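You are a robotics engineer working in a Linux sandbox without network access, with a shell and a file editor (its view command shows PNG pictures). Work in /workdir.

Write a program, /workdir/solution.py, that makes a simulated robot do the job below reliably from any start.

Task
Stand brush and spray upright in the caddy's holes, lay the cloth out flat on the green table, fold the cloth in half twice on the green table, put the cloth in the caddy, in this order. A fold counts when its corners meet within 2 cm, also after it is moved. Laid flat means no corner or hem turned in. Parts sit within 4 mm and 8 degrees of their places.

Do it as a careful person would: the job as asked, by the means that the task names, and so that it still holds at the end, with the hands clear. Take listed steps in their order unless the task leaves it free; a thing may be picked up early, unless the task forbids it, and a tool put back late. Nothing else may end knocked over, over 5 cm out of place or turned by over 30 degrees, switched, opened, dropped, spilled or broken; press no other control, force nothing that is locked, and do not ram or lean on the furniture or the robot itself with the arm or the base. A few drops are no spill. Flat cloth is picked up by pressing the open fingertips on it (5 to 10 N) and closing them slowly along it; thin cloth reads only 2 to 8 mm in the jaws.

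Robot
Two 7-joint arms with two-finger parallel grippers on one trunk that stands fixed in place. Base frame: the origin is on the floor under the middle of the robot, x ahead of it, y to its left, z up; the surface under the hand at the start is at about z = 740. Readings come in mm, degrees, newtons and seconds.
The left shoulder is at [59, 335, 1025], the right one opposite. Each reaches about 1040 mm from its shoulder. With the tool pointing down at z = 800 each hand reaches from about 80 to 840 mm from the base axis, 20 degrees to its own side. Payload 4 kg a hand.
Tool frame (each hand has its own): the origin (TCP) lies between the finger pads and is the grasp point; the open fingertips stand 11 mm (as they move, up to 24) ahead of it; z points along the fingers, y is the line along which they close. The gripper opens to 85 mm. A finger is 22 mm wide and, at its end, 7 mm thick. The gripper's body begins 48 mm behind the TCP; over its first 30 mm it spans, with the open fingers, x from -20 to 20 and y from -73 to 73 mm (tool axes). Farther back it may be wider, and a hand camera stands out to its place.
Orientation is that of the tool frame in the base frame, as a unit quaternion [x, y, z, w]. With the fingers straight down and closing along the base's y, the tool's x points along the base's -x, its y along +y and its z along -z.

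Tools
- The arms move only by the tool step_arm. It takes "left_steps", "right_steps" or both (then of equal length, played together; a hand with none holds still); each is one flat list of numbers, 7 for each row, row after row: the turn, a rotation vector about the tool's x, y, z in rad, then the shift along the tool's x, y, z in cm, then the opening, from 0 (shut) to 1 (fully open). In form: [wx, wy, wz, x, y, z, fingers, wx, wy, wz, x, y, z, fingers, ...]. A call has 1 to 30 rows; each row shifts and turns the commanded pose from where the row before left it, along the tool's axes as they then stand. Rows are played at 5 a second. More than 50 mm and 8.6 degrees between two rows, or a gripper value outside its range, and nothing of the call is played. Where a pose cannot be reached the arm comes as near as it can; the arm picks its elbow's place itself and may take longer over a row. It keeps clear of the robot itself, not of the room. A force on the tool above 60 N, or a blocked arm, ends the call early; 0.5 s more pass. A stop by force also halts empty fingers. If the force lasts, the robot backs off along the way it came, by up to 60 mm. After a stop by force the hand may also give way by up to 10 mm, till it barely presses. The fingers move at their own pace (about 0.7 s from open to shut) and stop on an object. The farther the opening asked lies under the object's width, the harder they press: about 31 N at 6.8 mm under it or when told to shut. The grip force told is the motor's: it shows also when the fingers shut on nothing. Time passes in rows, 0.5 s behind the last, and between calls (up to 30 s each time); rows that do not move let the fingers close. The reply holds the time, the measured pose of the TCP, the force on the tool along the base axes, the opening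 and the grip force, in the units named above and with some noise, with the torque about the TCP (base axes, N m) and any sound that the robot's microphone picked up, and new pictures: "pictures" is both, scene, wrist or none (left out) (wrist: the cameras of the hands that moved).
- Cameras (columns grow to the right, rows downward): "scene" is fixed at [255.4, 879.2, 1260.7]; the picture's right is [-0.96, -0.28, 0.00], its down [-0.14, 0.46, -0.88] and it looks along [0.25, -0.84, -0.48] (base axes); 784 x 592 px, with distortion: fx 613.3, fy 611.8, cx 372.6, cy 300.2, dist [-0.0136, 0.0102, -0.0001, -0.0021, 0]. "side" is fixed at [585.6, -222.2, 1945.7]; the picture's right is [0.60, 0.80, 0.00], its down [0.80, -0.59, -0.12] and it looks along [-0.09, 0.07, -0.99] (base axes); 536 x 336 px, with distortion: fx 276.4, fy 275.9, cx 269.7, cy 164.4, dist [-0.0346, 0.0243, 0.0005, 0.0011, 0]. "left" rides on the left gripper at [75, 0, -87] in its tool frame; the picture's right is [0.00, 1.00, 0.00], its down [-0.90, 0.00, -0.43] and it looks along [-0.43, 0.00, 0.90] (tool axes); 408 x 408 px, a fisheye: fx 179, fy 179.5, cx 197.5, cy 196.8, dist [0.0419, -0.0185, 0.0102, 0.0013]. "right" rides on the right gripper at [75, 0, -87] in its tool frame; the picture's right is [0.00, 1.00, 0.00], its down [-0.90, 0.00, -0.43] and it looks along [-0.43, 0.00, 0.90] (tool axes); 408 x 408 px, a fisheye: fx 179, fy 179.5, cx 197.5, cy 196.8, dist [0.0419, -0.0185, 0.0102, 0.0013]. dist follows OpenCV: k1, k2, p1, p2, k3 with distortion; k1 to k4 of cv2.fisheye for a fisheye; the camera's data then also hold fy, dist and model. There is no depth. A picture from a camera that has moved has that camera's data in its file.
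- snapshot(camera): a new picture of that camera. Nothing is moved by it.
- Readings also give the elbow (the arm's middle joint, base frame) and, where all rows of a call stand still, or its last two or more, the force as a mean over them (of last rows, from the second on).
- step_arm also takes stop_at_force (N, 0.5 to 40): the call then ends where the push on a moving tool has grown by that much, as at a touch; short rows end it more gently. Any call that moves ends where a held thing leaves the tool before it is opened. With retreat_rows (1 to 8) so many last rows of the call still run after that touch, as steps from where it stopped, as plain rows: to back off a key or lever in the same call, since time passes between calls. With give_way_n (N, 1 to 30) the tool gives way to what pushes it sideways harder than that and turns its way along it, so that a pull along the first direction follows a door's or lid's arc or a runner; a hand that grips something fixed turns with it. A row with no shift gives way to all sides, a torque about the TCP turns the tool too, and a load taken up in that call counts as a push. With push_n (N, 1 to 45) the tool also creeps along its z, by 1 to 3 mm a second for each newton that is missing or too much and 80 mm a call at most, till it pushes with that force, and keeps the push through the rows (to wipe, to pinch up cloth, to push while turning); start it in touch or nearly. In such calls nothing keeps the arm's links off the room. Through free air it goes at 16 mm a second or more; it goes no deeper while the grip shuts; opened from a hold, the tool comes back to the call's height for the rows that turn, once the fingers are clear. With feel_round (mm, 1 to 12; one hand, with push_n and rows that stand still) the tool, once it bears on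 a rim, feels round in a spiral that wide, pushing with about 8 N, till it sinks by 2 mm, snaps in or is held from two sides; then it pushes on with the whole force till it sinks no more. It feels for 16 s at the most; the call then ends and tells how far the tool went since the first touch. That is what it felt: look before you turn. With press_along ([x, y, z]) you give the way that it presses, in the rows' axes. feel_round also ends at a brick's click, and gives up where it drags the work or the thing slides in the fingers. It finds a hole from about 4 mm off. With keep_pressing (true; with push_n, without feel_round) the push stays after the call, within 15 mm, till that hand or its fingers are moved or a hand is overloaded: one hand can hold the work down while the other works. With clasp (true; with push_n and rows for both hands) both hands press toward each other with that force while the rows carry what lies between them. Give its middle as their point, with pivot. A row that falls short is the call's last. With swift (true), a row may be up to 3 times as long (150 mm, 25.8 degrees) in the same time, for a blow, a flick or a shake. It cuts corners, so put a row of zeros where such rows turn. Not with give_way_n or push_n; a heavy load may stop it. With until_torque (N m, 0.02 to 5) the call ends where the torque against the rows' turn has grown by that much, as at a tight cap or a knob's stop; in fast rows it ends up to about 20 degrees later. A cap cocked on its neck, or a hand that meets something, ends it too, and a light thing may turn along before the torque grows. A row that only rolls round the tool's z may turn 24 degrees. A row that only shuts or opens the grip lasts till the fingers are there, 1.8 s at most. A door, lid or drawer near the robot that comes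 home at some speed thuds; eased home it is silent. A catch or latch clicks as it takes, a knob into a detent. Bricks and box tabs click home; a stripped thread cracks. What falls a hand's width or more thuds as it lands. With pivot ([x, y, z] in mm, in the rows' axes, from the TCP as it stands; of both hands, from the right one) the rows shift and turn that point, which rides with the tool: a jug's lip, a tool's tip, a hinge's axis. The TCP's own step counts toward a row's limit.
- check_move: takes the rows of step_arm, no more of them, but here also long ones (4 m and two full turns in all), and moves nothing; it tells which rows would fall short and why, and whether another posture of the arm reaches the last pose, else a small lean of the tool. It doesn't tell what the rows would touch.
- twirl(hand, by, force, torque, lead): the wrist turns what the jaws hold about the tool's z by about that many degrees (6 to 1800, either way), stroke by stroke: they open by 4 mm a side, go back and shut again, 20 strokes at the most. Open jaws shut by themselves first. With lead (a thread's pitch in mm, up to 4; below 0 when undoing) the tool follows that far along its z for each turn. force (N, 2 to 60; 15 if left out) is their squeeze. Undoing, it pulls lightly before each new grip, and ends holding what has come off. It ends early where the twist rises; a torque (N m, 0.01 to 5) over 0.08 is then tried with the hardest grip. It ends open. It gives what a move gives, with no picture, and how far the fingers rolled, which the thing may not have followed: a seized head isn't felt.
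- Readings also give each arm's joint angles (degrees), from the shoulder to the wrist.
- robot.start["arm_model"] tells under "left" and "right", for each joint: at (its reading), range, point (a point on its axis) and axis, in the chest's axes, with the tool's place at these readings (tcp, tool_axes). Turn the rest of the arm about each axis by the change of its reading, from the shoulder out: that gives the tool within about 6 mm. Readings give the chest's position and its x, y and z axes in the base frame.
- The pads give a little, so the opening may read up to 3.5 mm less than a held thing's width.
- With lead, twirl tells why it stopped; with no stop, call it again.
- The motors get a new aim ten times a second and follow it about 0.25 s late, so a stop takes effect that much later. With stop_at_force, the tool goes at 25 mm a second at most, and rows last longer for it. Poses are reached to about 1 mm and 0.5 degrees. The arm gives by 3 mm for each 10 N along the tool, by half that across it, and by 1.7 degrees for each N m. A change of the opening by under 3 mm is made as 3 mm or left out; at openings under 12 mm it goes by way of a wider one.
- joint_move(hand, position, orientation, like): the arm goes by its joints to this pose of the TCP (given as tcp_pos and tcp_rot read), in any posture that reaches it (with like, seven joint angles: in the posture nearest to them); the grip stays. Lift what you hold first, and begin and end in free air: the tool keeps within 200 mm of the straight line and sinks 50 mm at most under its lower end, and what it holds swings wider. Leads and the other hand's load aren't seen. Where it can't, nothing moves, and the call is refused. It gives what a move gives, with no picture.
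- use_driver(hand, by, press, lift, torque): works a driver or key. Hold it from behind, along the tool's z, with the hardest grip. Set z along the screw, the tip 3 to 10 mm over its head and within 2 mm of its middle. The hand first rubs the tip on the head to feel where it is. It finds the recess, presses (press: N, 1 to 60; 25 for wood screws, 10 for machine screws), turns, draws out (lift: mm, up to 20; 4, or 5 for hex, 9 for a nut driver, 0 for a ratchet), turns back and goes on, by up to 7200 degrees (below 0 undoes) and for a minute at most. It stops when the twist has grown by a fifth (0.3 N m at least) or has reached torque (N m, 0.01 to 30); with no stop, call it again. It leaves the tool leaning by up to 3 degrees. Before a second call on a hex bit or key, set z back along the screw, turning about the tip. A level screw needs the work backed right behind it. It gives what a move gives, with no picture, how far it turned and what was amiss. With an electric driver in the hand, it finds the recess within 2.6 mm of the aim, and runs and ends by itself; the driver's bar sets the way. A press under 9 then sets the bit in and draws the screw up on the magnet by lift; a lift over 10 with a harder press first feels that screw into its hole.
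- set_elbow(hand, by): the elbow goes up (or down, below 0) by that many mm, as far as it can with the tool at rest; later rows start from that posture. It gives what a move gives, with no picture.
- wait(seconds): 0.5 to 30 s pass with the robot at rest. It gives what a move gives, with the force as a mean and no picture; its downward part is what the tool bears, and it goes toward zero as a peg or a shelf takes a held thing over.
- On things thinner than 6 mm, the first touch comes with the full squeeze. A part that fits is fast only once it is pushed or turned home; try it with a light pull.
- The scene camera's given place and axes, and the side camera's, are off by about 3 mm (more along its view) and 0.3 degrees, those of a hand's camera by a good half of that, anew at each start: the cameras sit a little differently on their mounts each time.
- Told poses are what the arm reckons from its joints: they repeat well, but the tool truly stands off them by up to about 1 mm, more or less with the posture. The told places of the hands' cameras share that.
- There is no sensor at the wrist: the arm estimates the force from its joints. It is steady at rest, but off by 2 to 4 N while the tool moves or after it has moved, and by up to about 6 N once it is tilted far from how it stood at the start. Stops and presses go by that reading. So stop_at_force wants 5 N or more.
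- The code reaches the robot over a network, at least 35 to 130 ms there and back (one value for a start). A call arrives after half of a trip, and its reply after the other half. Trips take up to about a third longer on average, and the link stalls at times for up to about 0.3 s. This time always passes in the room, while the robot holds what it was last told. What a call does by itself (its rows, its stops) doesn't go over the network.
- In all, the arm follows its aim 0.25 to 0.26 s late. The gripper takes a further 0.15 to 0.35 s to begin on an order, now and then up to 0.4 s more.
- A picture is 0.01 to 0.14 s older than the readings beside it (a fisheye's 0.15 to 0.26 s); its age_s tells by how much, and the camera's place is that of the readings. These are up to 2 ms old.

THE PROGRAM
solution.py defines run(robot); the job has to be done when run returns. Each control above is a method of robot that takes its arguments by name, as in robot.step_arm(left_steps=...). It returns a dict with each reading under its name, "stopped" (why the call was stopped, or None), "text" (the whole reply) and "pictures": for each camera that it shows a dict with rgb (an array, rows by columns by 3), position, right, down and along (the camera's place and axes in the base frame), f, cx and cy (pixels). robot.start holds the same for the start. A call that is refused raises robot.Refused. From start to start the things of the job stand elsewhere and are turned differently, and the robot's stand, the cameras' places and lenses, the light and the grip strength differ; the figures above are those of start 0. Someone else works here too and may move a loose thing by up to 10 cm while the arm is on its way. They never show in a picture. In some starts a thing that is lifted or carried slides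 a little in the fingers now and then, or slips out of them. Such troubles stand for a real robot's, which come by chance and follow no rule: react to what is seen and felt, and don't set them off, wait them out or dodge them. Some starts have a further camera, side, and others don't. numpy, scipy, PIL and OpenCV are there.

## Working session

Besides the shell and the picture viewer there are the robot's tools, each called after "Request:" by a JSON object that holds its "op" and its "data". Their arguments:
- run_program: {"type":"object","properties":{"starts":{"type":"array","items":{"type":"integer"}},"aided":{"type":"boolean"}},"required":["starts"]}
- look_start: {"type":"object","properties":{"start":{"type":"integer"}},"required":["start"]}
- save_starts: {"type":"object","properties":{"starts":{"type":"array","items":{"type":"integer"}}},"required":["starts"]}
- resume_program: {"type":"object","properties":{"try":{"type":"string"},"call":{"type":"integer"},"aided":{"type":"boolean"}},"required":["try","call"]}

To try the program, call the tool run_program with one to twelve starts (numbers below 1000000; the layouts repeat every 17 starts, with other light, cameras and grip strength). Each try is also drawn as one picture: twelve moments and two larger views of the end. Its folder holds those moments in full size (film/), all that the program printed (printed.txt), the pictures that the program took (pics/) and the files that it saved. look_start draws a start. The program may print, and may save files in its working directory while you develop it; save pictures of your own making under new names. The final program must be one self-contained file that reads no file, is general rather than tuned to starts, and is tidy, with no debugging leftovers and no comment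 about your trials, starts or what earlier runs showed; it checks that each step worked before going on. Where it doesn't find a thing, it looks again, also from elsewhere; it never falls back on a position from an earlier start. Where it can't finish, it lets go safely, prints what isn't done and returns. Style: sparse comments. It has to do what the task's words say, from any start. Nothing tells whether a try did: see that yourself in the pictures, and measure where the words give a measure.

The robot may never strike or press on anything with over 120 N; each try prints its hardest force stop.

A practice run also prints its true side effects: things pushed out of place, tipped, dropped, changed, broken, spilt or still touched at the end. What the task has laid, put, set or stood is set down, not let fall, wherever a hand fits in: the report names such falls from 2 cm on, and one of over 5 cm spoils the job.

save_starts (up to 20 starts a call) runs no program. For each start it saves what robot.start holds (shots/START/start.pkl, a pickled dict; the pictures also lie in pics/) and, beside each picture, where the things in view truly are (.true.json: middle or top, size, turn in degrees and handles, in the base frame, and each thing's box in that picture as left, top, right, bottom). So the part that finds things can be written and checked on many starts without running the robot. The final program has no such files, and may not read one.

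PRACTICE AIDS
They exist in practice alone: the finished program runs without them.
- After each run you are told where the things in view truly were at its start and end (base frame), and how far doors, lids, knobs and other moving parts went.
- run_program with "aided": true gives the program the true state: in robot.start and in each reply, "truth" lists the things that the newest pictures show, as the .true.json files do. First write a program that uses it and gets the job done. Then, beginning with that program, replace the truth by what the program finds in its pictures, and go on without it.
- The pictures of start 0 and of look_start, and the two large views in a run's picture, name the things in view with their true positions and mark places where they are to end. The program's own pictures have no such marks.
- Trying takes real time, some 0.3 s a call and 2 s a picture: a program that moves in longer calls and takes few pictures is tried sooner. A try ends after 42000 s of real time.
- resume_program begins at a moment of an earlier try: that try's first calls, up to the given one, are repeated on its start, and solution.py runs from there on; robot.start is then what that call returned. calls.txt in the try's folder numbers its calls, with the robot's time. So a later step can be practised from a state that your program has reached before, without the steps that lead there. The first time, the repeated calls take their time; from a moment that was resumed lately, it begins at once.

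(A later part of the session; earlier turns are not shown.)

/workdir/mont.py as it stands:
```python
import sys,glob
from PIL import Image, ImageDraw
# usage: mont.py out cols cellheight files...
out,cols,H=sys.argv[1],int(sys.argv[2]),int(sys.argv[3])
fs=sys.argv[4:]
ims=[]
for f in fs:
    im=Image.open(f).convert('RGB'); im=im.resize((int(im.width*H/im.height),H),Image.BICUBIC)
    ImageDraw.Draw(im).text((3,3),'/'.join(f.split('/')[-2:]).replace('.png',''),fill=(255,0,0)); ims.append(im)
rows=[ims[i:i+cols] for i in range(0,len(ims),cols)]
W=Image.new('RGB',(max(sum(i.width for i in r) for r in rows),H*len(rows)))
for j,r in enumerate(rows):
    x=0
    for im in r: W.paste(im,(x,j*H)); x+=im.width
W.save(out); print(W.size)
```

Request:
{"op": "run_program", "data": {"starts": [2,4,5,6,7,8,10,13,14,16,19,21], "aided": true}}

```text
start 2: the program ran to its end; ended at 202 s after 87 calls; force stops 0; side effects: none; picture: runs/005_start2/film.png
truly, at the start (base frame, mm): dusting brush middle [691.0, -322.0, 797.0], turned 106.0 degrees; screen spray middle [584.0, -273.0, 796.0], turned -128.0 degrees; cloth middle [497.0, 200.0, 756.0], its own corners [[593.0, 173.0, 742.0], [503.0, 159.0, 741.0], [396.0, 245.0, 741.0], [568.0, 209.0, 741.0]], 18% lying open; green table top [535.0, -40.0, 740.0], turned -90.0 degrees; caddy top [345.0, -330.0, 744.0], turned -90.0 degrees; spam tile middle [500.0, -798.0, 811.0], turned -90.0 degrees; fake review tile middle [425.0, -829.0, 789.0], turned -90.0 degrees; caddy middle [370.0, -330.0, 757.0], turned -90.0 degrees; complaint tile middle [500.0, -860.0, 811.0], turned -90.0 degrees; spam tile middle [425.0, -891.0, 789.0], turned -90.0 degrees
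truly, at the end (base frame, mm): dusting brush middle [691.0, -322.0, 797.0], turned 106.0 degrees; screen spray middle [584.0, -273.0, 796.0], turned -128.0 degrees; cloth middle [532.0, 145.0, 750.0], its own corners [[541.0, 54.0, 741.0], [439.0, 104.0, 741.0], [582.0, 60.0, 765.0], [662.0, 160.0, 761.0]], 36% lying open; green table top [535.0, -40.0, 740.0], turned -90.0 degrees; caddy top [345.0, -330.0, 744.0], turned -90.0 degrees; caddy middle [370.0, -330.0, 757.0], turned -90.0 degrees

start 4: the program ran to its end; ended at 167 s after 73 calls; force stops 0; side effects: none; picture: runs/005_start4/film.png
truly, at the start (base frame, mm): dusting brush middle [684.0, -301.0, 797.0], turned -130.0 degrees; screen spray middle [658.0, -238.0, 796.0], turned 8.0 degrees; cloth middle [482.0, 248.0, 760.0], its own corners [[551.0, 153.0, 741.0], [495.0, 221.0, 741.0], [380.0, 277.0, 741.0], [525.0, 204.0, 772.0]], 19% lying open; green table top [585.0, -40.0, 740.0], turned -90.0 degrees; caddy top [395.0, -330.0, 744.0], turned -90.0 degrees; caddy middle [420.0, -330.0, 757.0], turned -90.0 degrees
truly, at the end (base frame, mm): dusting brush middle [684.0, -301.0, 797.0], turned -130.0 degrees; screen spray middle [658.0, -238.0, 796.0], turned 8.0 degrees; cloth middle [605.0, 116.0, 750.0], its own corners [[674.0, 42.0, 746.0], [528.0, 110.0, 741.0], [592.0, -2.0, 747.0], [688.0, 249.0, 744.0]], 34% lying open; green table top [585.0, -40.0, 740.0], turned -90.0 degrees; caddy top [395.0, -330.0, 744.0], turned -90.0 degrees; caddy middle [420.0, -330.0, 757.0], turned -90.0 degrees

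start 5: the program ran to its end; ended at 177 s after 76 calls; force stops 0; side effects: none; picture: runs/005_start5/film.png
truly, at the start (base frame, mm): dusting brush middle [592.0, -371.0, 797.0], turned -52.0 degrees; screen spray middle [670.0, -396.0, 796.0], turned -154.0 degrees; cloth middle [345.0, 129.0, 759.0], its own corners [[454.0, 98.0, 741.0], [362.0, 95.0, 741.0], [263.0, 104.0, 741.0], [406.0, 128.0, 770.0]], 21% lying open; green table top [535.0, -140.0, 740.0], turned -90.0 degrees; caddy top [345.0, -430.0, 744.0], turned -90.0 degrees; caddy middle [370.0, -430.0, 757.0], turned -90.0 degrees
truly, at the end (base frame, mm): dusting brush middle [592.0, -371.0, 797.0], turned -52.0 degrees; screen spray middle [670.0, -396.0, 796.0], turned -154.0 degrees; cloth middle [612.0, -165.0, 753.0], its own corners [[499.0, -82.0, 744.0], [647.0, -144.0, 741.0], [565.0, -96.0, 754.0], [695.0, -98.0, 751.0]], 26% lying open; green table top [535.0, -140.0, 740.0], turned -90.0 degrees; caddy top [345.0, -430.0, 744.0], turned -90.0 degrees; caddy middle [370.0, -430.0, 757.0], turned -90.0 degrees

start 6: the program ran to its end; ended at 181 s after 84 calls; force stops 0; side effects: none; picture: runs/005_start6/film.png
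truly, at the start (base frame, mm): dusting brush middle [609.0, -377.0, 797.0], turned 64.0 degrees; screen spray middle [476.0, -473.0, 796.0], turned -97.0 degrees; cloth middle [410.0, 244.0, 764.0], its own corners [[509.0, 207.0, 741.0], [426.0, 222.0, 741.0], [315.0, 273.0, 744.0], [485.0, 215.0, 763.0]], 16% lying open; green table top [535.0, -40.0, 740.0], turned -90.0 degrees; caddy top [345.0, -330.0, 744.0], turned -90.0 degrees; caddy middle [370.0, -330.0, 757.0], turned -90.0 degrees
truly, at the end (base frame, mm): dusting brush middle [609.0, -377.0, 797.0], turned 64.0 degrees; screen spray middle [476.0, -473.0, 796.0], turned -97.0 degrees; cloth middle [545.0, 111.0, 751.0], its own corners [[418.0, 81.0, 747.0], [431.0, 180.0, 741.0], [640.0, 183.0, 769.0], [435.0, 119.0, 743.0]], 32% lying open; green table top [535.0, -40.0, 740.0], turned -90.0 degrees; caddy top [345.0, -330.0, 744.0], turned -90.0 degrees; caddy middle [370.0, -330.0, 757.0], turned -90.0 degrees

start 7: the program ran to its end; ended at 76 s after 37 calls; force stops 0; side effects: none; picture: runs/005_start7/film.png
truly, at the start (base frame, mm): dusting brush middle [721.0, -318.0, 797.0], turned 94.0 degrees; screen spray middle [683.0, -422.0, 796.0], turned 70.0 degrees; cloth middle [488.0, 274.0, 758.0], its own corners [[577.0, 211.0, 741.0], [493.0, 225.0, 741.0], [390.0, 319.0, 741.0], [562.0, 260.0, 741.0]], 18% lying open; green table top [585.0, -40.0, 740.0], turned -90.0 degrees; caddy top [395.0, -330.0, 744.0], turned -90.0 degrees; fake review tile middle [475.0, -829.0, 789.0], turned -90.0 degrees; spam tile middle [550.0, -798.0, 811.0], turned -90.0 degrees; caddy middle [420.0, -330.0, 757.0], turned -90.0 degrees
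truly, at the end (base frame, mm): dusting brush middle [721.0, -318.0, 797.0], turned 94.0 degrees; screen spray middle [683.0, -422.0, 796.0], turned 70.0 degrees; cloth middle [525.0, 82.0, 749.0], its own corners [[732.0, 179.0, 749.0], [502.0, 3.0, 741.0], [347.0, -21.0, 746.0], [503.0, 121.0, 741.0]], 40% lying open; green table top [585.0, -40.0, 740.0], turned -90.0 degrees; caddy top [395.0, -330.0, 744.0], turned -90.0 degrees; caddy middle [420.0, -330.0, 757.0], turned -90.0 degrees

start 8: the program ran to its end; ended at 173 s after 81 calls; force stops 0; side effects: none; picture: runs/005_start8/film.png
truly, at the start (base frame, mm): dusting brush middle [641.0, -310.0, 797.0], turned 104.0 degrees; screen spray middle [573.0, -242.0, 796.0], turned 64.0 degrees; cloth middle [437.0, 295.0, 757.0], its own corners [[518.0, 209.0, 742.0], [454.0, 243.0, 741.0], [328.0, 385.0, 741.0], [485.0, 253.0, 759.0]], 22% lying open; green table top [535.0, -40.0, 740.0], turned -90.0 degrees; caddy top [345.0, -330.0, 744.0], turned -90.0 degrees; spam tile middle [500.0, -798.0, 811.0], turned -90.0 degrees; fake review tile middle [425.0, -829.0, 789.0], turned -90.0 degrees; caddy middle [370.0, -330.0, 757.0], turned -90.0 degrees; complaint tile middle [500.0, -860.0, 811.0], turned -90.0 degrees; spam tile middle [425.0, -891.0, 789.0], turned -90.0 degrees
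truly, at the end (base frame, mm): dusting brush middle [641.0, -310.0, 797.0], turned 104.0 degrees; screen spray middle [573.0, -242.0, 796.0], turned 64.0 degrees; cloth middle [546.0, 91.0, 749.0], its own corners [[471.0, 123.0, 758.0], [595.0, 157.0, 760.0], [438.0, -13.0, 743.0], [434.0, 127.0, 752.0]], 39% lying open; green table top [535.0, -40.0, 740.0], turned -90.0 degrees; caddy top [345.0, -330.0, 744.0], turned -90.0 degrees; caddy middle [370.0, -330.0, 757.0], turned -90.0 degrees

start 10: the program ran to its end; ended at 217 s after 94 calls; force stops 0; side effects: none; picture: runs/005_start10/film.png
truly, at the start (base frame, mm): dusting brush middle [632.0, -329.0, 797.0], turned -90.0 degrees; screen spray middle [585.0, -255.0, 796.0], turned 87.0 degrees; cloth middle [387.0, 200.0, 759.0], its own corners [[480.0, 145.0, 742.0], [399.0, 171.0, 741.0], [281.0, 215.0, 741.0], [454.0, 185.0, 768.0]], 19% lying open; green table top [535.0, -40.0, 740.0], turned -90.0 degrees; caddy top [345.0, -330.0, 744.0], turned -90.0 degrees; spam tile middle [500.0, -798.0, 811.0], turned -90.0 degrees; fake review tile middle [425.0, -829.0, 789.0], turned -90.0 degrees; complaint tile middle [500.0, -860.0, 811.0], turned -90.0 degrees; spam tile middle [425.0, -891.0, 789.0], turned -90.0 degrees; fake review tile middle [500.0, -922.0, 811.0], turned -90.0 degrees; complaint tile middle [425.0, -953.0, 789.0], turned -90.0 degrees; spam tile middle [500.0, -984.0, 811.0], turned -90.0 degrees; caddy middle [370.0, -330.0, 757.0], turned -90.0 degrees; leaflet middle [714.0, -885.0, 873.0], turned -90.0 degrees
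truly, at the end (base frame, mm): dusting brush middle [632.0, -329.0, 797.0], turned -90.0 degrees; screen spray middle [585.0, -255.0, 796.0], turned 87.0 degrees; cloth middle [547.0, -91.0, 753.0], its own corners [[675.0, -198.0, 793.0], [495.0, -86.0, 741.0], [411.0, -4.0, 741.0], [475.0, -159.0, 753.0]], 35% lying open; green table top [535.0, -40.0, 740.0], turned -90.0 degrees; caddy top [345.0, -330.0, 744.0], turned -90.0 degrees; caddy middle [370.0, -330.0, 757.0], turned -90.0 degrees

start 13: the program ran to its end; ended at 191 s after 83 calls; force stops 0; side effects: none; picture: runs/005_start13/film.png
truly, at the start (base frame, mm): dusting brush middle [662.0, -247.0, 797.0], turned 139.0 degrees; screen spray middle [769.0, -431.0, 796.0], turned -50.0 degrees; cloth middle [489.0, 192.0, 760.0], its own corners [[577.0, 162.0, 741.0], [493.0, 193.0, 741.0], [431.0, 148.0, 741.0], [575.0, 160.0, 743.0]], 18% lying open; green table top [585.0, -90.0, 740.0], turned -90.0 degrees; caddy top [395.0, -380.0, 744.0], turned -90.0 degrees; fake review tile middle [475.0, -879.0, 789.0], turned -90.0 degrees; spam tile middle [550.0, -848.0, 811.0], turned -90.0 degrees; complaint tile middle [550.0, -910.0, 811.0], turned -90.0 degrees; spam tile middle [475.0, -941.0, 789.0], turned -90.0 degrees; fake review tile middle [550.0, -972.0, 811.0], turned -90.0 degrees; complaint tile middle [475.0, -1003.0, 789.0], turned -90.0 degrees; caddy middle [420.0, -380.0, 757.0], turned -90.0 degrees; spam tile middle [550.0, -1034.0, 811.0], turned -90.0 degrees
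truly, at the end (base frame, mm): dusting brush middle [662.0, -247.0, 797.0], turned 139.0 degrees; screen spray middle [769.0, -431.0, 796.0], turned -50.0 degrees; cloth middle [588.0, 127.0, 752.0], its own corners [[459.0, 81.0, 744.0], [601.0, 30.0, 741.0], [686.0, 131.0, 753.0], [549.0, -2.0, 741.0]], 34% lying open; green table top [585.0, -90.0, 740.0], turned -90.0 degrees; caddy top [395.0, -380.0, 744.0], turned -90.0 degrees; caddy middle [420.0, -380.0, 757.0], turned -90.0 degrees

start 14: the program ran to its end; ended at 195 s after 81 calls; force stops 0; side effects: none; picture: runs/005_start14/film.png
truly, at the start (base frame, mm): dusting brush middle [618.0, -302.0, 797.0], turned -117.0 degrees; screen spray middle [629.0, -483.0, 796.0], turned 160.0 degrees; cloth middle [357.0, 169.0, 758.0], its own corners [[446.0, 123.0, 741.0], [355.0, 143.0, 741.0], [292.0, 143.0, 749.0], [425.0, 87.0, 741.0]], 21% lying open; green table top [535.0, -90.0, 740.0], turned -90.0 degrees; caddy top [345.0, -380.0, 744.0], turned -90.0 degrees; caddy middle [370.0, -380.0, 757.0], turned -90.0 degrees; fake review tile middle [425.0, -879.0, 789.0], turned -90.0 degrees; spam tile middle [500.0, -848.0, 811.0], turned -90.0 degrees
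truly, at the end (base frame, mm): dusting brush middle [618.0, -302.0, 797.0], turned -117.0 degrees; screen spray middle [629.0, -483.0, 796.0], turned 160.0 degrees; cloth middle [511.0, -106.0, 750.0], its own corners [[445.0, -33.0, 754.0], [382.0, -37.0, 742.0], [430.0, -80.0, 752.0], [644.0, -166.0, 771.0]], 36% lying open; green table top [535.0, -90.0, 740.0], turned -90.0 degrees; caddy top [345.0, -380.0, 744.0], turned -90.0 degrees; caddy middle [370.0, -380.0, 757.0], turned -90.0 degrees

start 16: the program ran to its end; ended at 87 s after 43 calls; force stops 0; side effects: none; picture: runs/005_start16/film.png
truly, at the start (base frame, mm): dusting brush middle [644.0, -338.0, 797.0], turned 18.0 degrees; screen spray middle [710.0, -269.0, 796.0], turned -138.0 degrees; cloth middle [408.0, 136.0, 763.0], its own corners [[513.0, 99.0, 741.0], [435.0, 92.0, 742.0], [324.0, 124.0, 745.0], [481.0, 103.0, 762.0]], 19% lying open; green table top [585.0, -90.0, 740.0], turned -90.0 degrees; caddy top [395.0, -380.0, 744.0], turned -90.0 degrees; caddy middle [420.0, -380.0, 757.0], turned -90.0 degrees
truly, at the end (base frame, mm): dusting brush middle [644.0, -338.0, 797.0], turned 18.0 degrees; screen spray middle [710.0, -269.0, 796.0], turned -138.0 degrees; cloth middle [618.0, -100.0, 757.0], its own corners [[665.0, -153.0, 765.0], [514.0, -133.0, 742.0], [466.0, -20.0, 741.0], [637.0, -124.0, 741.0]], 27% lying open; green table top [585.0, -90.0, 740.0], turned -90.0 degrees; caddy top [395.0, -380.0, 744.0], turned -90.0 degrees; caddy middle [420.0, -380.0, 757.0], turned -90.0 degrees

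start 19: the program ran to its end; ended at 155 s after 68 calls; force stops 0; side effects: none; picture: runs/005_start19/film.png
truly, at the start (base frame, mm): dusting brush middle [691.0, -322.0, 797.0], turned 106.0 degrees; screen spray middle [584.0, -273.0, 796.0], turned -128.0 degrees; cloth middle [497.0, 200.0, 756.0], its own corners [[593.0, 173.0, 742.0], [503.0, 159.0, 741.0], [396.0, 245.0, 741.0], [568.0, 209.0, 741.0]], 18% lying open; green table top [535.0, -40.0, 740.0], turned -90.0 degrees; caddy top [345.0, -330.0, 744.0], turned -90.0 degrees; spam tile middle [500.0, -798.0, 811.0], turned -90.0 degrees; fake review tile middle [425.0, -829.0, 789.0], turned -90.0 degrees; complaint tile middle [500.0, -860.0, 811.0], turned -90.0 degrees; spam tile middle [425.0, -891.0, 789.0], turned -90.0 degrees; fake review tile middle [500.0, -922.0, 811.0], turned -90.0 degrees; complaint tile middle [425.0, -953.0, 789.0], turned -90.0 degrees; spam tile middle [500.0, -984.0, 811.0], turned -90.0 degrees; leaflet middle [714.0, -885.0, 873.0], turned -90.0 degrees; caddy middle [370.0, -330.0, 757.0], turned -90.0 degrees
truly, at the end (base frame, mm): dusting brush middle [691.0, -322.0, 797.0], turned 106.0 degrees; screen spray middle [584.0, -273.0, 796.0], turned -128.0 degrees; cloth middle [524.0, 103.0, 752.0], its own corners [[414.0, 12.0, 755.0], [619.0, 117.0, 741.0], [592.0, 89.0, 741.0], [376.0, 67.0, 746.0]], 32% lying open; green table top [535.0, -40.0, 740.0], turned -90.0 degrees; caddy top [345.0, -330.0, 744.0], turned -90.0 degrees; caddy middle [370.0, -330.0, 757.0], turned -90.0 degrees

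start 21: the program ran to its end; ended at 170 s after 74 calls; force stops 0; side effects: none; picture: runs/005_start21/film.png
truly, at the start (base frame, mm): dusting brush middle [684.0, -301.0, 797.0], turned -130.0 degrees; screen spray middle [658.0, -238.0, 796.0], turned 8.0 degrees; cloth middle [482.0, 248.0, 760.0], its own corners [[551.0, 153.0, 741.0], [495.0, 221.0, 741.0], [380.0, 277.0, 741.0], [525.0, 204.0, 772.0]], 19% lying open; green table top [585.0, -40.0, 740.0], turned -90.0 degrees; caddy top [395.0, -330.0, 744.0], turned -90.0 degrees; spam tile middle [550.0, -798.0, 811.0], turned -90.0 degrees; fake review tile middle [475.0, -829.0, 789.0], turned -90.0 degrees; complaint tile middle [550.0, -860.0, 811.0], turned -90.0 degrees; spam tile middle [475.0, -891.0, 789.0], turned -90.0 degrees; fake review tile middle [550.0, -922.0, 811.0], turned -90.0 degrees; complaint tile middle [475.0, -953.0, 789.0], turned -90.0 degrees; spam tile middle [550.0, -984.0, 811.0], turned -90.0 degrees; caddy middle [420.0, -330.0, 757.0], turned -90.0 degrees
truly, at the end (base frame, mm): dusting brush middle [684.0, -301.0, 797.0], turned -130.0 degrees; screen spray middle [658.0, -238.0, 796.0], turned 8.0 degrees; cloth middle [576.0, 109.0, 751.0], its own corners [[474.0, 53.0, 741.0], [445.0, 65.0, 747.0], [537.0, 58.0, 747.0], [683.0, 134.0, 757.0]], 34% lying open; green table top [585.0, -40.0, 740.0], turned -90.0 degrees; caddy top [395.0, -330.0, 744.0], turned -90.0 degrees; caddy middle [420.0, -330.0, 757.0], turned -90.0 degrees
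```

```bash
cd /workdir; for k in 2 4 7 16; do echo "#### $k"; grep -v "^  #" runs/005_start$k/log.txt | cut -c1-260; done
```

```text
#### 2
   flat? area 0.179 stray 22.2 [175.3 105.1 188.9  67. ]
== 01 first call=2 t=4.0 real=13 true [[593, 173, 742], [503, 159, 741], [396, 245, 741], [568, 209, 741]] top 789.0 open 0.18
     area 0.179 whole True [[508.  108.8] a98 r[29, 33] b5.3 w0.12] [[550.9 120.7] a85 r[65, 17] b2.8 w0.14] [[592.1 171.9] a81 r[37, 61] b2.3 w0.39] [[445.6 291.1] a83 r[69, 29] b1.2 w0.32] [[397.3 244.7] a77 r[33, 33] b3.8 w0.17]
   strip length 373
== 02 strip call=10 t=24.9 real=251 true [[683, 184, 762], [514, 24, 741], [315, 52, 741], [531, 90, 741]] top 796.0 open 0.33
     area 0.305 whole False [[306.4  40.2] a74 r[65, 93] b4.4 w0.31]
   flat? area 0.364 stray 82.6 [ 88.4 399.8   0.  334.1]
== 03 first call=17 t=43.0 real=391 true [[681, 184, 757], [513, 24, 741], [319, 55, 741], [531, 90, 741]] top 794.0 open 0.34
     area 0.364 whole True [[312.5  32.9] a71 r[61, 93] b5.3 w0.15]
   strip length 235
== 04 swap call=25 t=62.1 real=617 true [[490, 155, 741], [457, 51, 765], [624, 177, 759], [451, 156, 745]] top 777.0 open 0.25
     area 0.157 whole False
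   strip length 255
== 05 swap call=34 t=85.1 real=942 true [[567, -132, 741], [635, -186, 756], [478, 8, 751], [602, -200, 762]] top 810.0 open 0.22
     area 0.120 whole False [[479.8   8.3] a90 r[21, 113] b1.6 w0.23]
   strip length 344
== 06 swap call=43 t=109.8 real=1188 true [[321, 87, 750], [465, 81, 741], [704, 193, 748], [519, 79, 741]] top 778.0 open 0.32
     area 0.265 whole False
   flat? area 0.327 stray 86.8 [ 80.9 349.7  11.6 389.3]
== 07 first call=51 t=123.8 real=1307 true [[326, 81, 761], [465, 82, 741], [707, 189, 741], [519, 79, 741]] top 770.0 open 0.33
     area 0.327 whole True
   strip length 250
== 08 swap call=59 t=142.0 real=1543 true [[632, 138, 780], [476, 91, 764], [429, 163, 741], [524, 70, 776]] top 781.0 open 0.27
     area 0.157 whole False
   strip length 294
== 09 swap call=68 t=161.5 real=1801 true [[400, -23, 752], [523, -136, 741], [627, -152, 760], [457, -83, 741]] top 795.0 open 0.27
     area 0.165 whole False [[456.2 -80.7] a81 r[33, 25] b3.0 w0.18]
   strip length 291
== 10 swap call=77 t=184.1 real=1994 true [[542, 53, 742], [441, 108, 741], [584, 60, 765], [647, 173, 752]] top 774.0 open 0.36
     area 0.262 whole False [[366.7 162.2] a87 r[97, 41] b3.8 w0.51]
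== 11 last call=87 t=202.4 real=2113 true [[541, 54, 741], [439, 104, 741], [582, 60, 765], [662, 160, 761]] top 775.0 open 0.36
     area 0.383 whole True [[589.8  58.9] a88 r[37, 45] b3.3 w0.42] [[675.5 167.7] a100 r[37, 21] b2.8 w0.12] [[688.5 203.7] a86 r[41, 33] b3.7 w0.32]
   flat? area 0.383 stray 81.5 [ 85.2 271.6  30.6 323. ]
TROUBLE the cloth does not lie flat
end real 2112.81
#### 4
   flat? area 0.200 stray 38.0 [157.9 132.5 214.4  51.4]
== 01 first call=2 t=2.4 real=11 true [[551, 153, 741], [495, 221, 741], [380, 277, 741], [525, 204, 772]] top 815.0 open 0.19
     area 0.200 whole True [[372.6 274.8] a75 r[37, 37] b5.2 w0.12] [[478.2 149.5] a101 r[65, 33] b2.1 w0.24] [[547.5 151.6] a80 r[29, 69] b3.2 w0.24]
   strip length 374
== 02 strip call=10 t=22.8 real=265 true [[729, 182, 763], [524, 13, 741], [371, 9, 741], [505, 9, 753]] top 777.0 open 0.44
     area 0.410 whole False [[500.3 -37.8] a99 r[181, 49] b2.0 w0.57] [[370.5   9.3] a85 r[105, 141] b1.9 w0.93]
   stretch from 312 to 372 of 372
== 03 swap call=20 t=43.2 real=504 true [[609, 206, 755], [452, 4, 741], [528, -191, 747], [517, -54, 742]] top 761.0 open 0.53
     area 0.580 whole False [[ 539.5 -209.8] a89 r[49, 229] b2.3 w0.82] [[ 595.7 -188.9] a88 r[41, 17] b3.0 w0.13]
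   flat? area 0.578 stray 38.4 [276.5  61.5 403.6 250.3]
== 04 first call=30 t=63.9 real=748 true [[609, 208, 759], [452, 5, 741], [537, -192, 743], [517, -54, 742]] top 761.0 open 0.53
     area 0.578 whole True [[ 548.9 -209.6] a93 r[49, 229] b2.6 w0.75]
   flat? area 0.577 stray 38.5 [277.9  60.9 396.4 244. ]
== 05 first call=39 t=77.3 real=783 true [[609, 208, 759], [452, 5, 741], [537, -192, 743], [517, -54, 742]] top 761.0 open 0.53
     area 0.577 whole True [[ 548.5 -210.9] a94 r[49, 229] b2.2 w0.75]
   strip length 333
== 06 swap call=47 t=99.4 real=982 true [[750, 189, 771], [533, 81, 741], [468, 20, 744], [554, 80, 741]] top 774.0 open 0.27
     area 0.218 whole False [[469.8  -9.3] a90 r[21, 45] b2.7 w0.19] [[408.3  26.3] a83 r[17, 33] b0.9 w0.12]
   strip length 319
== 07 swap call=56 t=122.6 real=1220 true [[460, 44, 746], [583, -122, 741], [720, -196, 741], [570, -45, 743]] top 774.0 open 0.32
     area 0.189 whole False [[520.6 -83.7] a94 r[29, 133] b2.5 w0.33]
   strip length 253
== 08 swap call=65 t=150.4 real=1602 true [[674, 41, 745], [528, 110, 741], [591, 0, 745], [691, 246, 747]] top 775.0 open 0.34
     area 0.202 whole False [[508.7   6.5] a77 r[89, 69] b4.9 w0.34] [[593.7   0.9] a103 r[73, 69] b0.7 w0.47]
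== 09 last call=73 t=166.8 real=1760 true [[674, 42, 746], [528, 110, 741], [592, -2, 747], [688, 249, 744]] top 775.0 open 0.34
     area 0.376 whole True [[504.2   4.8] a79 r[69, 69] b4.7 w0.43] [[586.1  -0.9] a91 r[73, 29] b0.4 w0.37] [[748.5 183.4] a83 r[25, 141] b0.8 w0.27] [[685.4 246.8] a94 r[105, 81] b2.2 w0.89]
   flat? area 0.376 stray 61.9 [130.6 294.7  89.4 237.3]
TROUBLE the cloth does not lie flat
end real 1760.44
#### 7
   flat? area 0.198 stray 27.6 [173.8 100.8 205.5  76.7]
== 01 first call=2 t=4.0 real=13 true [[577, 211, 741], [493, 225, 741], [390, 319, 741], [562, 260, 741]] top 791.0 open 0.18
     area 0.198 whole True [[579.7 208.9] a79 r[41, 69] b3.9 w0.32]
   strip length 410
== 02 strip call=10 t=25.5 real=241 true [[731, 181, 760], [502, 4, 741], [348, -21, 746], [503, 121, 741]] top 768.0 open 0.39
     area 0.365 whole False [[347.3 -20.6] a86 r[85, 81] b0.9 w0.96]
   flat? area 0.425 stray 78.8 [437.   81.6 390.7   0. ]
== 03 first call=19 t=40.8 real=347 true [[732, 179, 749], [502, 3, 741], [347, -21, 746], [503, 121, 741]] top 768.0 open 0.4
     area 0.425 whole True [[346.6 -18.1] a86 r[81, 77] b2.5 w0.93]
   flat? area 0.424 stray 78.7 [435.   80.9 389.    0. ]
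== 04 first call=28 t=58.1 real=391 true [[732, 179, 749], [502, 3, 741], [347, -21, 746], [503, 121, 741]] top 768.0 open 0.4
     area 0.424 whole True [[346. -19.] a86 r[81, 77] b2.3 w0.95]
== 05 last call=37 t=75.7 real=433 true [[732, 179, 749], [502, 3, 741], [347, -21, 746], [503, 121, 741]] top 768.0 open 0.4
     area 0.425 whole True [[346.  -19.5] a87 r[81, 77] b1.7 w0.97]
   flat? area 0.425 stray 78.5 [436.9  81.1 390.7   0. ]
TROUBLE the cloth does not lie flat
end real 432.56
#### 16
   flat? area 0.202 stray 36.0 [210.8  70.7 180.1  86.1]
== 01 first call=2 t=2.2 real=10 true [[513, 99, 741], [435, 92, 742], [324, 124, 745], [481, 103, 762]] top 826.0 open 0.19
     area 0.202 whole True [[325.9 124.4] a84 r[21, 73] b2.2 w0.20] [[301.7 197.1] a88 r[73, 85] b5.0 w0.59]
   strip length 282
== 02 swap call=10 t=23.1 real=349 true [[495, -10, 741], [529, 136, 752], [721, 131, 755], [600, 128, 741]] top 778.0 open 0.36
     area 0.234 whole False [[496.9 -12. ] a85 r[21, 17] b2.2 w0.12]
   strip length 284
== 03 swap call=19 t=45.2 real=611 true [[659, -170, 764], [516, -133, 742], [466, -20, 741], [637, -124, 741]] top 790.0 open 0.27
     area 0.168 whole False [[ 516.4 -132.9] a90 r[85, 61] b3.1 w0.90] [[466.2 -18.6] a84 r[41, 85] b2.3 w0.56]
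== 04 first call=29 t=61.7 real=791 true [[665, -153, 765], [514, -133, 742], [466, -20, 741], [637, -124, 741]] top 790.0 open 0.27
     area 0.339 whole False [[ 513.2 -131.4] a96 r[93, 61] b0.5 w0.80] [[ 662.5 -190.8] a96 r[17, 69] b0.9 w0.13] [[435.9  -2. ] a79 r[33, 53] b0.5 w0.29]
   flat? area 0.301 stray 62.4 [ 36.5 317.4  15.6 339.8]
== 05 first call=36 t=75.8 real=834 true [[665, -153, 765], [514, -133, 742], [466, -20, 741], [637, -124, 741]] top 790.0 open 0.27
     area 0.301 whole True [[ 513.1 -131.2] a94 r[97, 61] b1.9 w0.90] [[456.7 -18.7] a74 r[41, 85] b3.5 w0.22]
== 06 last call=43 t=87.3 real=866 true [[665, -153, 765], [514, -133, 742], [466, -20, 741], [637, -124, 741]] top 790.0 open 0.27
     area 0.299 whole True [[ 512.3 -131. ] a92 r[97, 61] b2.3 w0.93] [[ 753.7 -192.7] a93 r[21, 41] b4.5 w0.13] [[457.5 -19.2] a73 r[41, 85] b3.9 w0.20]
   flat? area 0.299 stray 61.5 [ 37.  317.5  15.4 338.6]
TROUBLE the cloth does not lie flat
end real 865.66
```

```bash
cd /workdir; cut -c1-250 runs/005_start2/log.txt | grep -v "area" | head -60; python3 mont.py /tmp/m.png 5 380 runs/005_start2/[0-9]*.png
```

```text
  #1 t=4.0  | l [562.6, 277.2, 1033.2] F[-1.1, -0.1, 0.5] w85.1 g0.1 j[-6, 29, -20, 72, 10, 81, 117] | r [360.1, -330.1, 1030.2] F[-1.1, 0.9, -1.4] w85.1 g0.1 j[-20, 1, -20, 108, 0, 71, -60]
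== 01 first call=2 t=4.0 real=13 true [[593, 173, 742], [503, 159, 741], [396, 245, 741], [568, 209, 741]] top 789.0 open 0.18
  #3 t=6.8  | l [569.0, 169.7, 834.5] F[-0.8, 0.8, 1.4] w28.5 g0.1 j[2, 46, -26, 84, 23, 55, 135]
  #4 t=8.7  | l [568.2, 167.4, 768.1] F[-0.2, 0.5, 1.2] w28.5 g0.0 j[4, 51, -23, 87, 25, 47, 133]
  #5 t=11.1 {'push_n': 7} | l [569.6, 166.6, 767.9] F[-0.2, 1.7, 7.2] w7.6 g2.5 j[4, 52, -24, 87, 25, 47, 134]
  #6 t=12.7  | l [568.7, 166.3, 768.3] F[-0.4, 1.1, 4.2] w2.3 g23.7 j[4, 51, -24, 87, 25, 47, 134]
  #7 t=17.2  | l [265.2, -32.5, 1196.4] F[-0.2, 1.0, -0.9] w2.3 g23.6 j[38, 19, -37, 60, 11, 105, 83] | r [360.0, -329.5, 1029.8] F[-0.2, 1.1, 0.3] w85.1 g0.1 j[-20, 1, -20, 109, 0, 70, -60]
  #8 t=22.0  | l [660.7, 170.8, 777.2] F[-0.8, 1.5, -0.5] w2.3 g23.8 j[5, 60, -23, 64, 23, 61, 125]
  #9 t=24.9  | r [317.6, -3.4, 942.3] F[-0.9, 1.0, -0.5] w85.1 g0.1 j[20, 28, -45, 100, 22, 62, -46]
   strip length 373
== 02 strip call=10 t=24.9 real=251 true [[683, 184, 762], [514, 24, 741], [315, 52, 741], [531, 90, 741]] top 796.0 open 0.33
  #11 t=27.6  | r [349.5, 87.2, 834.7] F[0.7, 0.6, 0.0] w28.5 g0.1 j[42, 42, -23, 90, 20, 52, -97]
  #12 t=28.7  | r [349.2, 86.6, 768.3] F[0.4, 2.8, 2.1] w28.5 g0.0 j[42, 48, -21, 93, 23, 43, -100]
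  #13 t=30.7 {'push_n': 7} | r [349.5, 87.0, 765.7] F[0.7, 1.7, 7.1] w6.8 g0.9 j[42, 49, -21, 93, 23, 42, -100]
  #14 t=36.6  | r [349.5, 86.7, 766.0] F[0.6, 1.7, 2.0] w0.0 g13.1 j[42, 49, -21, 93, 23, 42, -100]
  #15 t=39.3  | l [660.9, 170.6, 837.2] F[-1.2, 0.8, 1.6] w28.5 g0.1 j[4, 56, -24, 61, 22, 68, 126] | r [349.4, 87.0, 825.6] F[-0.5, 1.5, 1.1] w28.1 g0.0 j[41, 43, -23, 91, 20, 50, -98]
  #16 t=43.0  | l [505.6, 78.6, 1032.3] F[-0.8, 1.9, 0.1] w84.7 g0.1 j[15, 31, -24, 70, 12, 81, 92] | r [361.8, -329.6, 1030.9] F[-0.3, 1.6, -0.3] w28.1 g0.0 j[-9, 1, -9, 108, 0, 70, -60]
== 03 first call=17 t=43.0 real=391 true [[681, 184, 757], [513, 24, 741], [319, 55, 741], [531, 90, 741]] top 794.0 open 0.34
  #18 t=45.1  | l [340.0, 43.1, 834.1] F[-0.7, 0.0, -0.1] w28.1 g0.1 j[26, 33, -28, 112, 24, 41, 90]
  #19 t=46.2  | l [340.9, 43.3, 767.6] F[-1.6, 0.8, -0.3] w28.1 g0.0 j[30, 40, -22, 114, 29, 30, 86]
  #20 t=49.3 {'push_n': 7} | l [341.2, 43.0, 766.1] F[-1.7, 0.2, 6.4] w6.5 g0.0 j[30, 41, -22, 115, 29, 30, 86]
  #21 t=50.7  | l [340.8, 43.8, 766.2] F[-1.1, 0.2, 2.5] w1.9 g25.1 j[30, 41, -22, 115, 29, 30, 86]
  #22 t=54.3  | l [267.0, -31.2, 1198.4] F[0.3, 1.6, 1.3] w1.9 g25.4 j[36, 19, -40, 59, 12, 105, 82] | r [359.1, -329.4, 1029.8] F[-0.5, 1.7, -0.2] w28.1 g0.1 j[-9, 1, -9, 109, 0, 70, -60]
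  #23 t=58.4  | l [660.8, 170.5, 775.9] F[-0.5, -0.1, -0.4] w1.9 g25.6 j[4, 60, -25, 64, 25, 61, 124]
  #24 t=62.1  | r [318.2, -3.6, 944.4] F[1.1, 2.5, -1.7] w85.1 g0.0 j[27, 25, -34, 100, 16, 61, -40]
   strip length 235
== 04 swap call=25 t=62.1 real=617 true [[490, 155, 741], [457, 51, 765], [624, 177, 759], [451, 156, 745]] top 777.0 open 0.25
  #26 t=65.2  | r [496.2, 37.9, 833.0] F[1.1, 0.2, -0.8] w27.7 g0.1 j[18, 56, -45, 75, 40, 66, 39]
  #27 t=67.1  | r [497.0, 38.3, 768.1] F[0.3, 1.9, 0.8] w27.7 g0.5 j[19, 61, -43, 77, 44, 59, 37]
  #28 t=69.5 {'push_n': 7} | r [497.6, 39.2, 767.6] F[-0.9, 2.4, 7.1] w6.8 g4.7 j[19, 61, -43, 78, 44, 59, 36]
  #29 t=71.0  | r [496.6, 38.8, 768.0] F[-0.1, 2.1, 4.6] w3.0 g29.8 j[19, 61, -43, 77, 44, 59, 37]
  #30 t=72.8  | l [660.4, 170.6, 836.9] F[-0.5, 0.1, -1.7] w28.1 g0.1 j[4, 56, -26, 61, 24, 68, 125]
  #31 t=77.8  | l [360.4, 329.8, 1029.9] F[0.3, 0.5, -0.2] w28.1 g0.0 j[-26, 2, -26, 108, 1, 70, 120] | r [263.4, 29.8, 1196.7] F[0.8, 1.7, -1.8] w2.7 g29.8 j[24, 25, -67, 60, 25, 108, 72]
  #32 t=81.7  | r [661.1, -169.4, 776.4] F[0.4, 1.1, 0.5] w2.7 g29.8 j[-5, 68, -51, 63, 50, 70, 111]
  #33 t=85.1  | l [317.8, 2.7, 941.7] F[0.2, -0.1, 0.1] w84.7 g0.0 j[50, 21, -2, 101, 1, 58, -26]
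   strip length 255
== 05 swap call=34 t=85.1 real=942 true [[567, -132, 741], [635, -186, 756], [478, 8, 751], [602, -200, 762]] top 810.0 open 0.22
  #35 t=88.5  | l [481.4, -42.5, 834.8] F[-0.5, 1.6, -0.1] w28.1 g0.0 j[34, 47, -14, 78, 12, 57, 38]
  #36 t=89.8  | l [480.8, -41.8, 767.1] F[-1.3, -0.2, 0.8] w28.1 g0.2 j[34, 52, -13, 80, 14, 49, 37]
  #37 t=92.7 {'push_n': 7} | l [482.6, -42.8, 765.7] F[-0.7, 0.0, 6.9] w7.2 g0.2 j[34, 52, -13, 81, 14, 48, 37]
  #38 t=94.1  | l [481.4, -42.1, 765.8] F[-1.8, 0.6, 4.0] w3.0 g25.9 j[34, 52, -13, 80, 14, 48, 37]
  #39 t=95.9  | r [659.8, -169.5, 835.8] F[-1.2, 2.2, -0.2] w27.7 g0.1 j[-5, 63, -53, 61, 47, 76, 113]
  #40 t=101.7  | l [266.3, -29.6, 1196.5] F[-0.6, 0.4, -0.2] w3.0 g26.1 j[38, 18, -34, 60, 10, 104, 84] | r [361.5, -330.0, 1030.7] F[0.3, 3.5, 0.5] w27.7 g0.1 j[-69, 8, -76, 107, 8, 71, 111]
  #41 t=106.2  | l [658.8, 169.5, 775.7] F[-0.8, 0.6, 0.8] w3.0 g25.4 j[5, 60, -22, 64, 22, 60, 125]
  #42 t=109.8  | r [317.2, -3.6, 943.6] F[-0.8, 0.8, 0.6] w85.1 g0.0 j[38, 22, -19, 101, 8, 59, -33]
   strip length 344
== 06 swap call=43 t=109.8 real=1188 true [[321, 87, 750], [465, 81, 741], [704, 193, 748], [519, 79, 741]] top 778.0 open 0.32
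  #44 t=111.5  | r [366.1, 89.7, 833.5] F[-1.1, 0.4, 1.0] w28.5 g0.1 j[49, 42, -8, 88, 7, 51, -62]
  #45 t=112.6  | r [365.6, 87.7, 768.6] F[-1.2, 0.4, 0.6] w28.5 g0.0 j[49, 47, -7, 91, 8, 42, -62]
  #46 t=114.6 {'push_n': 7} | r [366.8, 89.2, 766.9] F[0.0, -1.1, 7.2] w6.8 g3.6 j[49, 48, -7, 91, 8, 42, -63]
  #47 t=116.0  | r [366.7, 88.7, 767.2] F[0.1, 1.3, 4.1] w4.2 g29.6 j[49, 48, -7, 91, 8, 42, -62]
  #48 t=118.5  | l [658.1, 169.9, 834.8] F[-0.8, 0.7, -0.1] w28.1 g0.0 j[4, 55, -24, 62, 21, 67, 126]
  #49 t=120.9  | r [365.8, 88.0, 825.4] F[1.2, 0.8, -1.2] w28.1 g0.1 j[49, 42, -8, 89, 7, 49, -61]
  #50 t=123.8  | l [505.1, 78.0, 1033.6] F[-0.2, 1.2, 0.0] w85.1 g0.0 j[16, 31, -24, 70, 12, 82, 92] | r [360.6, -330.9, 1029.5] F[-2.0, 1.0, -0.4] w28.1 g0.1 j[13, 0, 15, 110, -1, 70, -59]
== 07 first call=51 t=123.8 real=1307 true [[326, 81, 761], [465, 82, 741], [707, 189, 741], [519, 79, 741]] top 770.0 open 0.33
  #52 t=126.3  | l [378.1, 82.8, 833.8] F[0.7, 0.5, 1.6] w28.1 g0.1 j[16, 34, -32, 111, 26, 42, 114]
  #53 t=127.5  | l [379.0, 82.4, 768.2] F[0.4, 1.0, 1.5] w28.5 g0.2 j[21, 41, -25, 114, 32, 32, 110]
  #54 t=129.7 {'push_n': 7} | l [379.1, 82.6, 767.0] F[0.4, 1.5, 8.3] w10.6 g13.4 j[21, 41, -24, 114, 32, 31, 110]
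  #55 t=131.3  | l [379.0, 82.7, 767.5] F[0.1, 2.0, 3.5] w4.6 g30.0 j[21, 41, -24, 114, 32, 31, 110]
  #56 t=134.9  | l [264.7, -30.5, 1198.5] F[-0.1, 1.1, -0.4] w4.6 g30.0 j[36, 19, -41, 60, 13, 105, 82] | r [359.6, -329.8, 1030.3] F[-0.6, 1.3, -0.5] w28.1 g0.0 j[14, 0, 14, 110, 0, 70, -59]
(2390, 1140)
```

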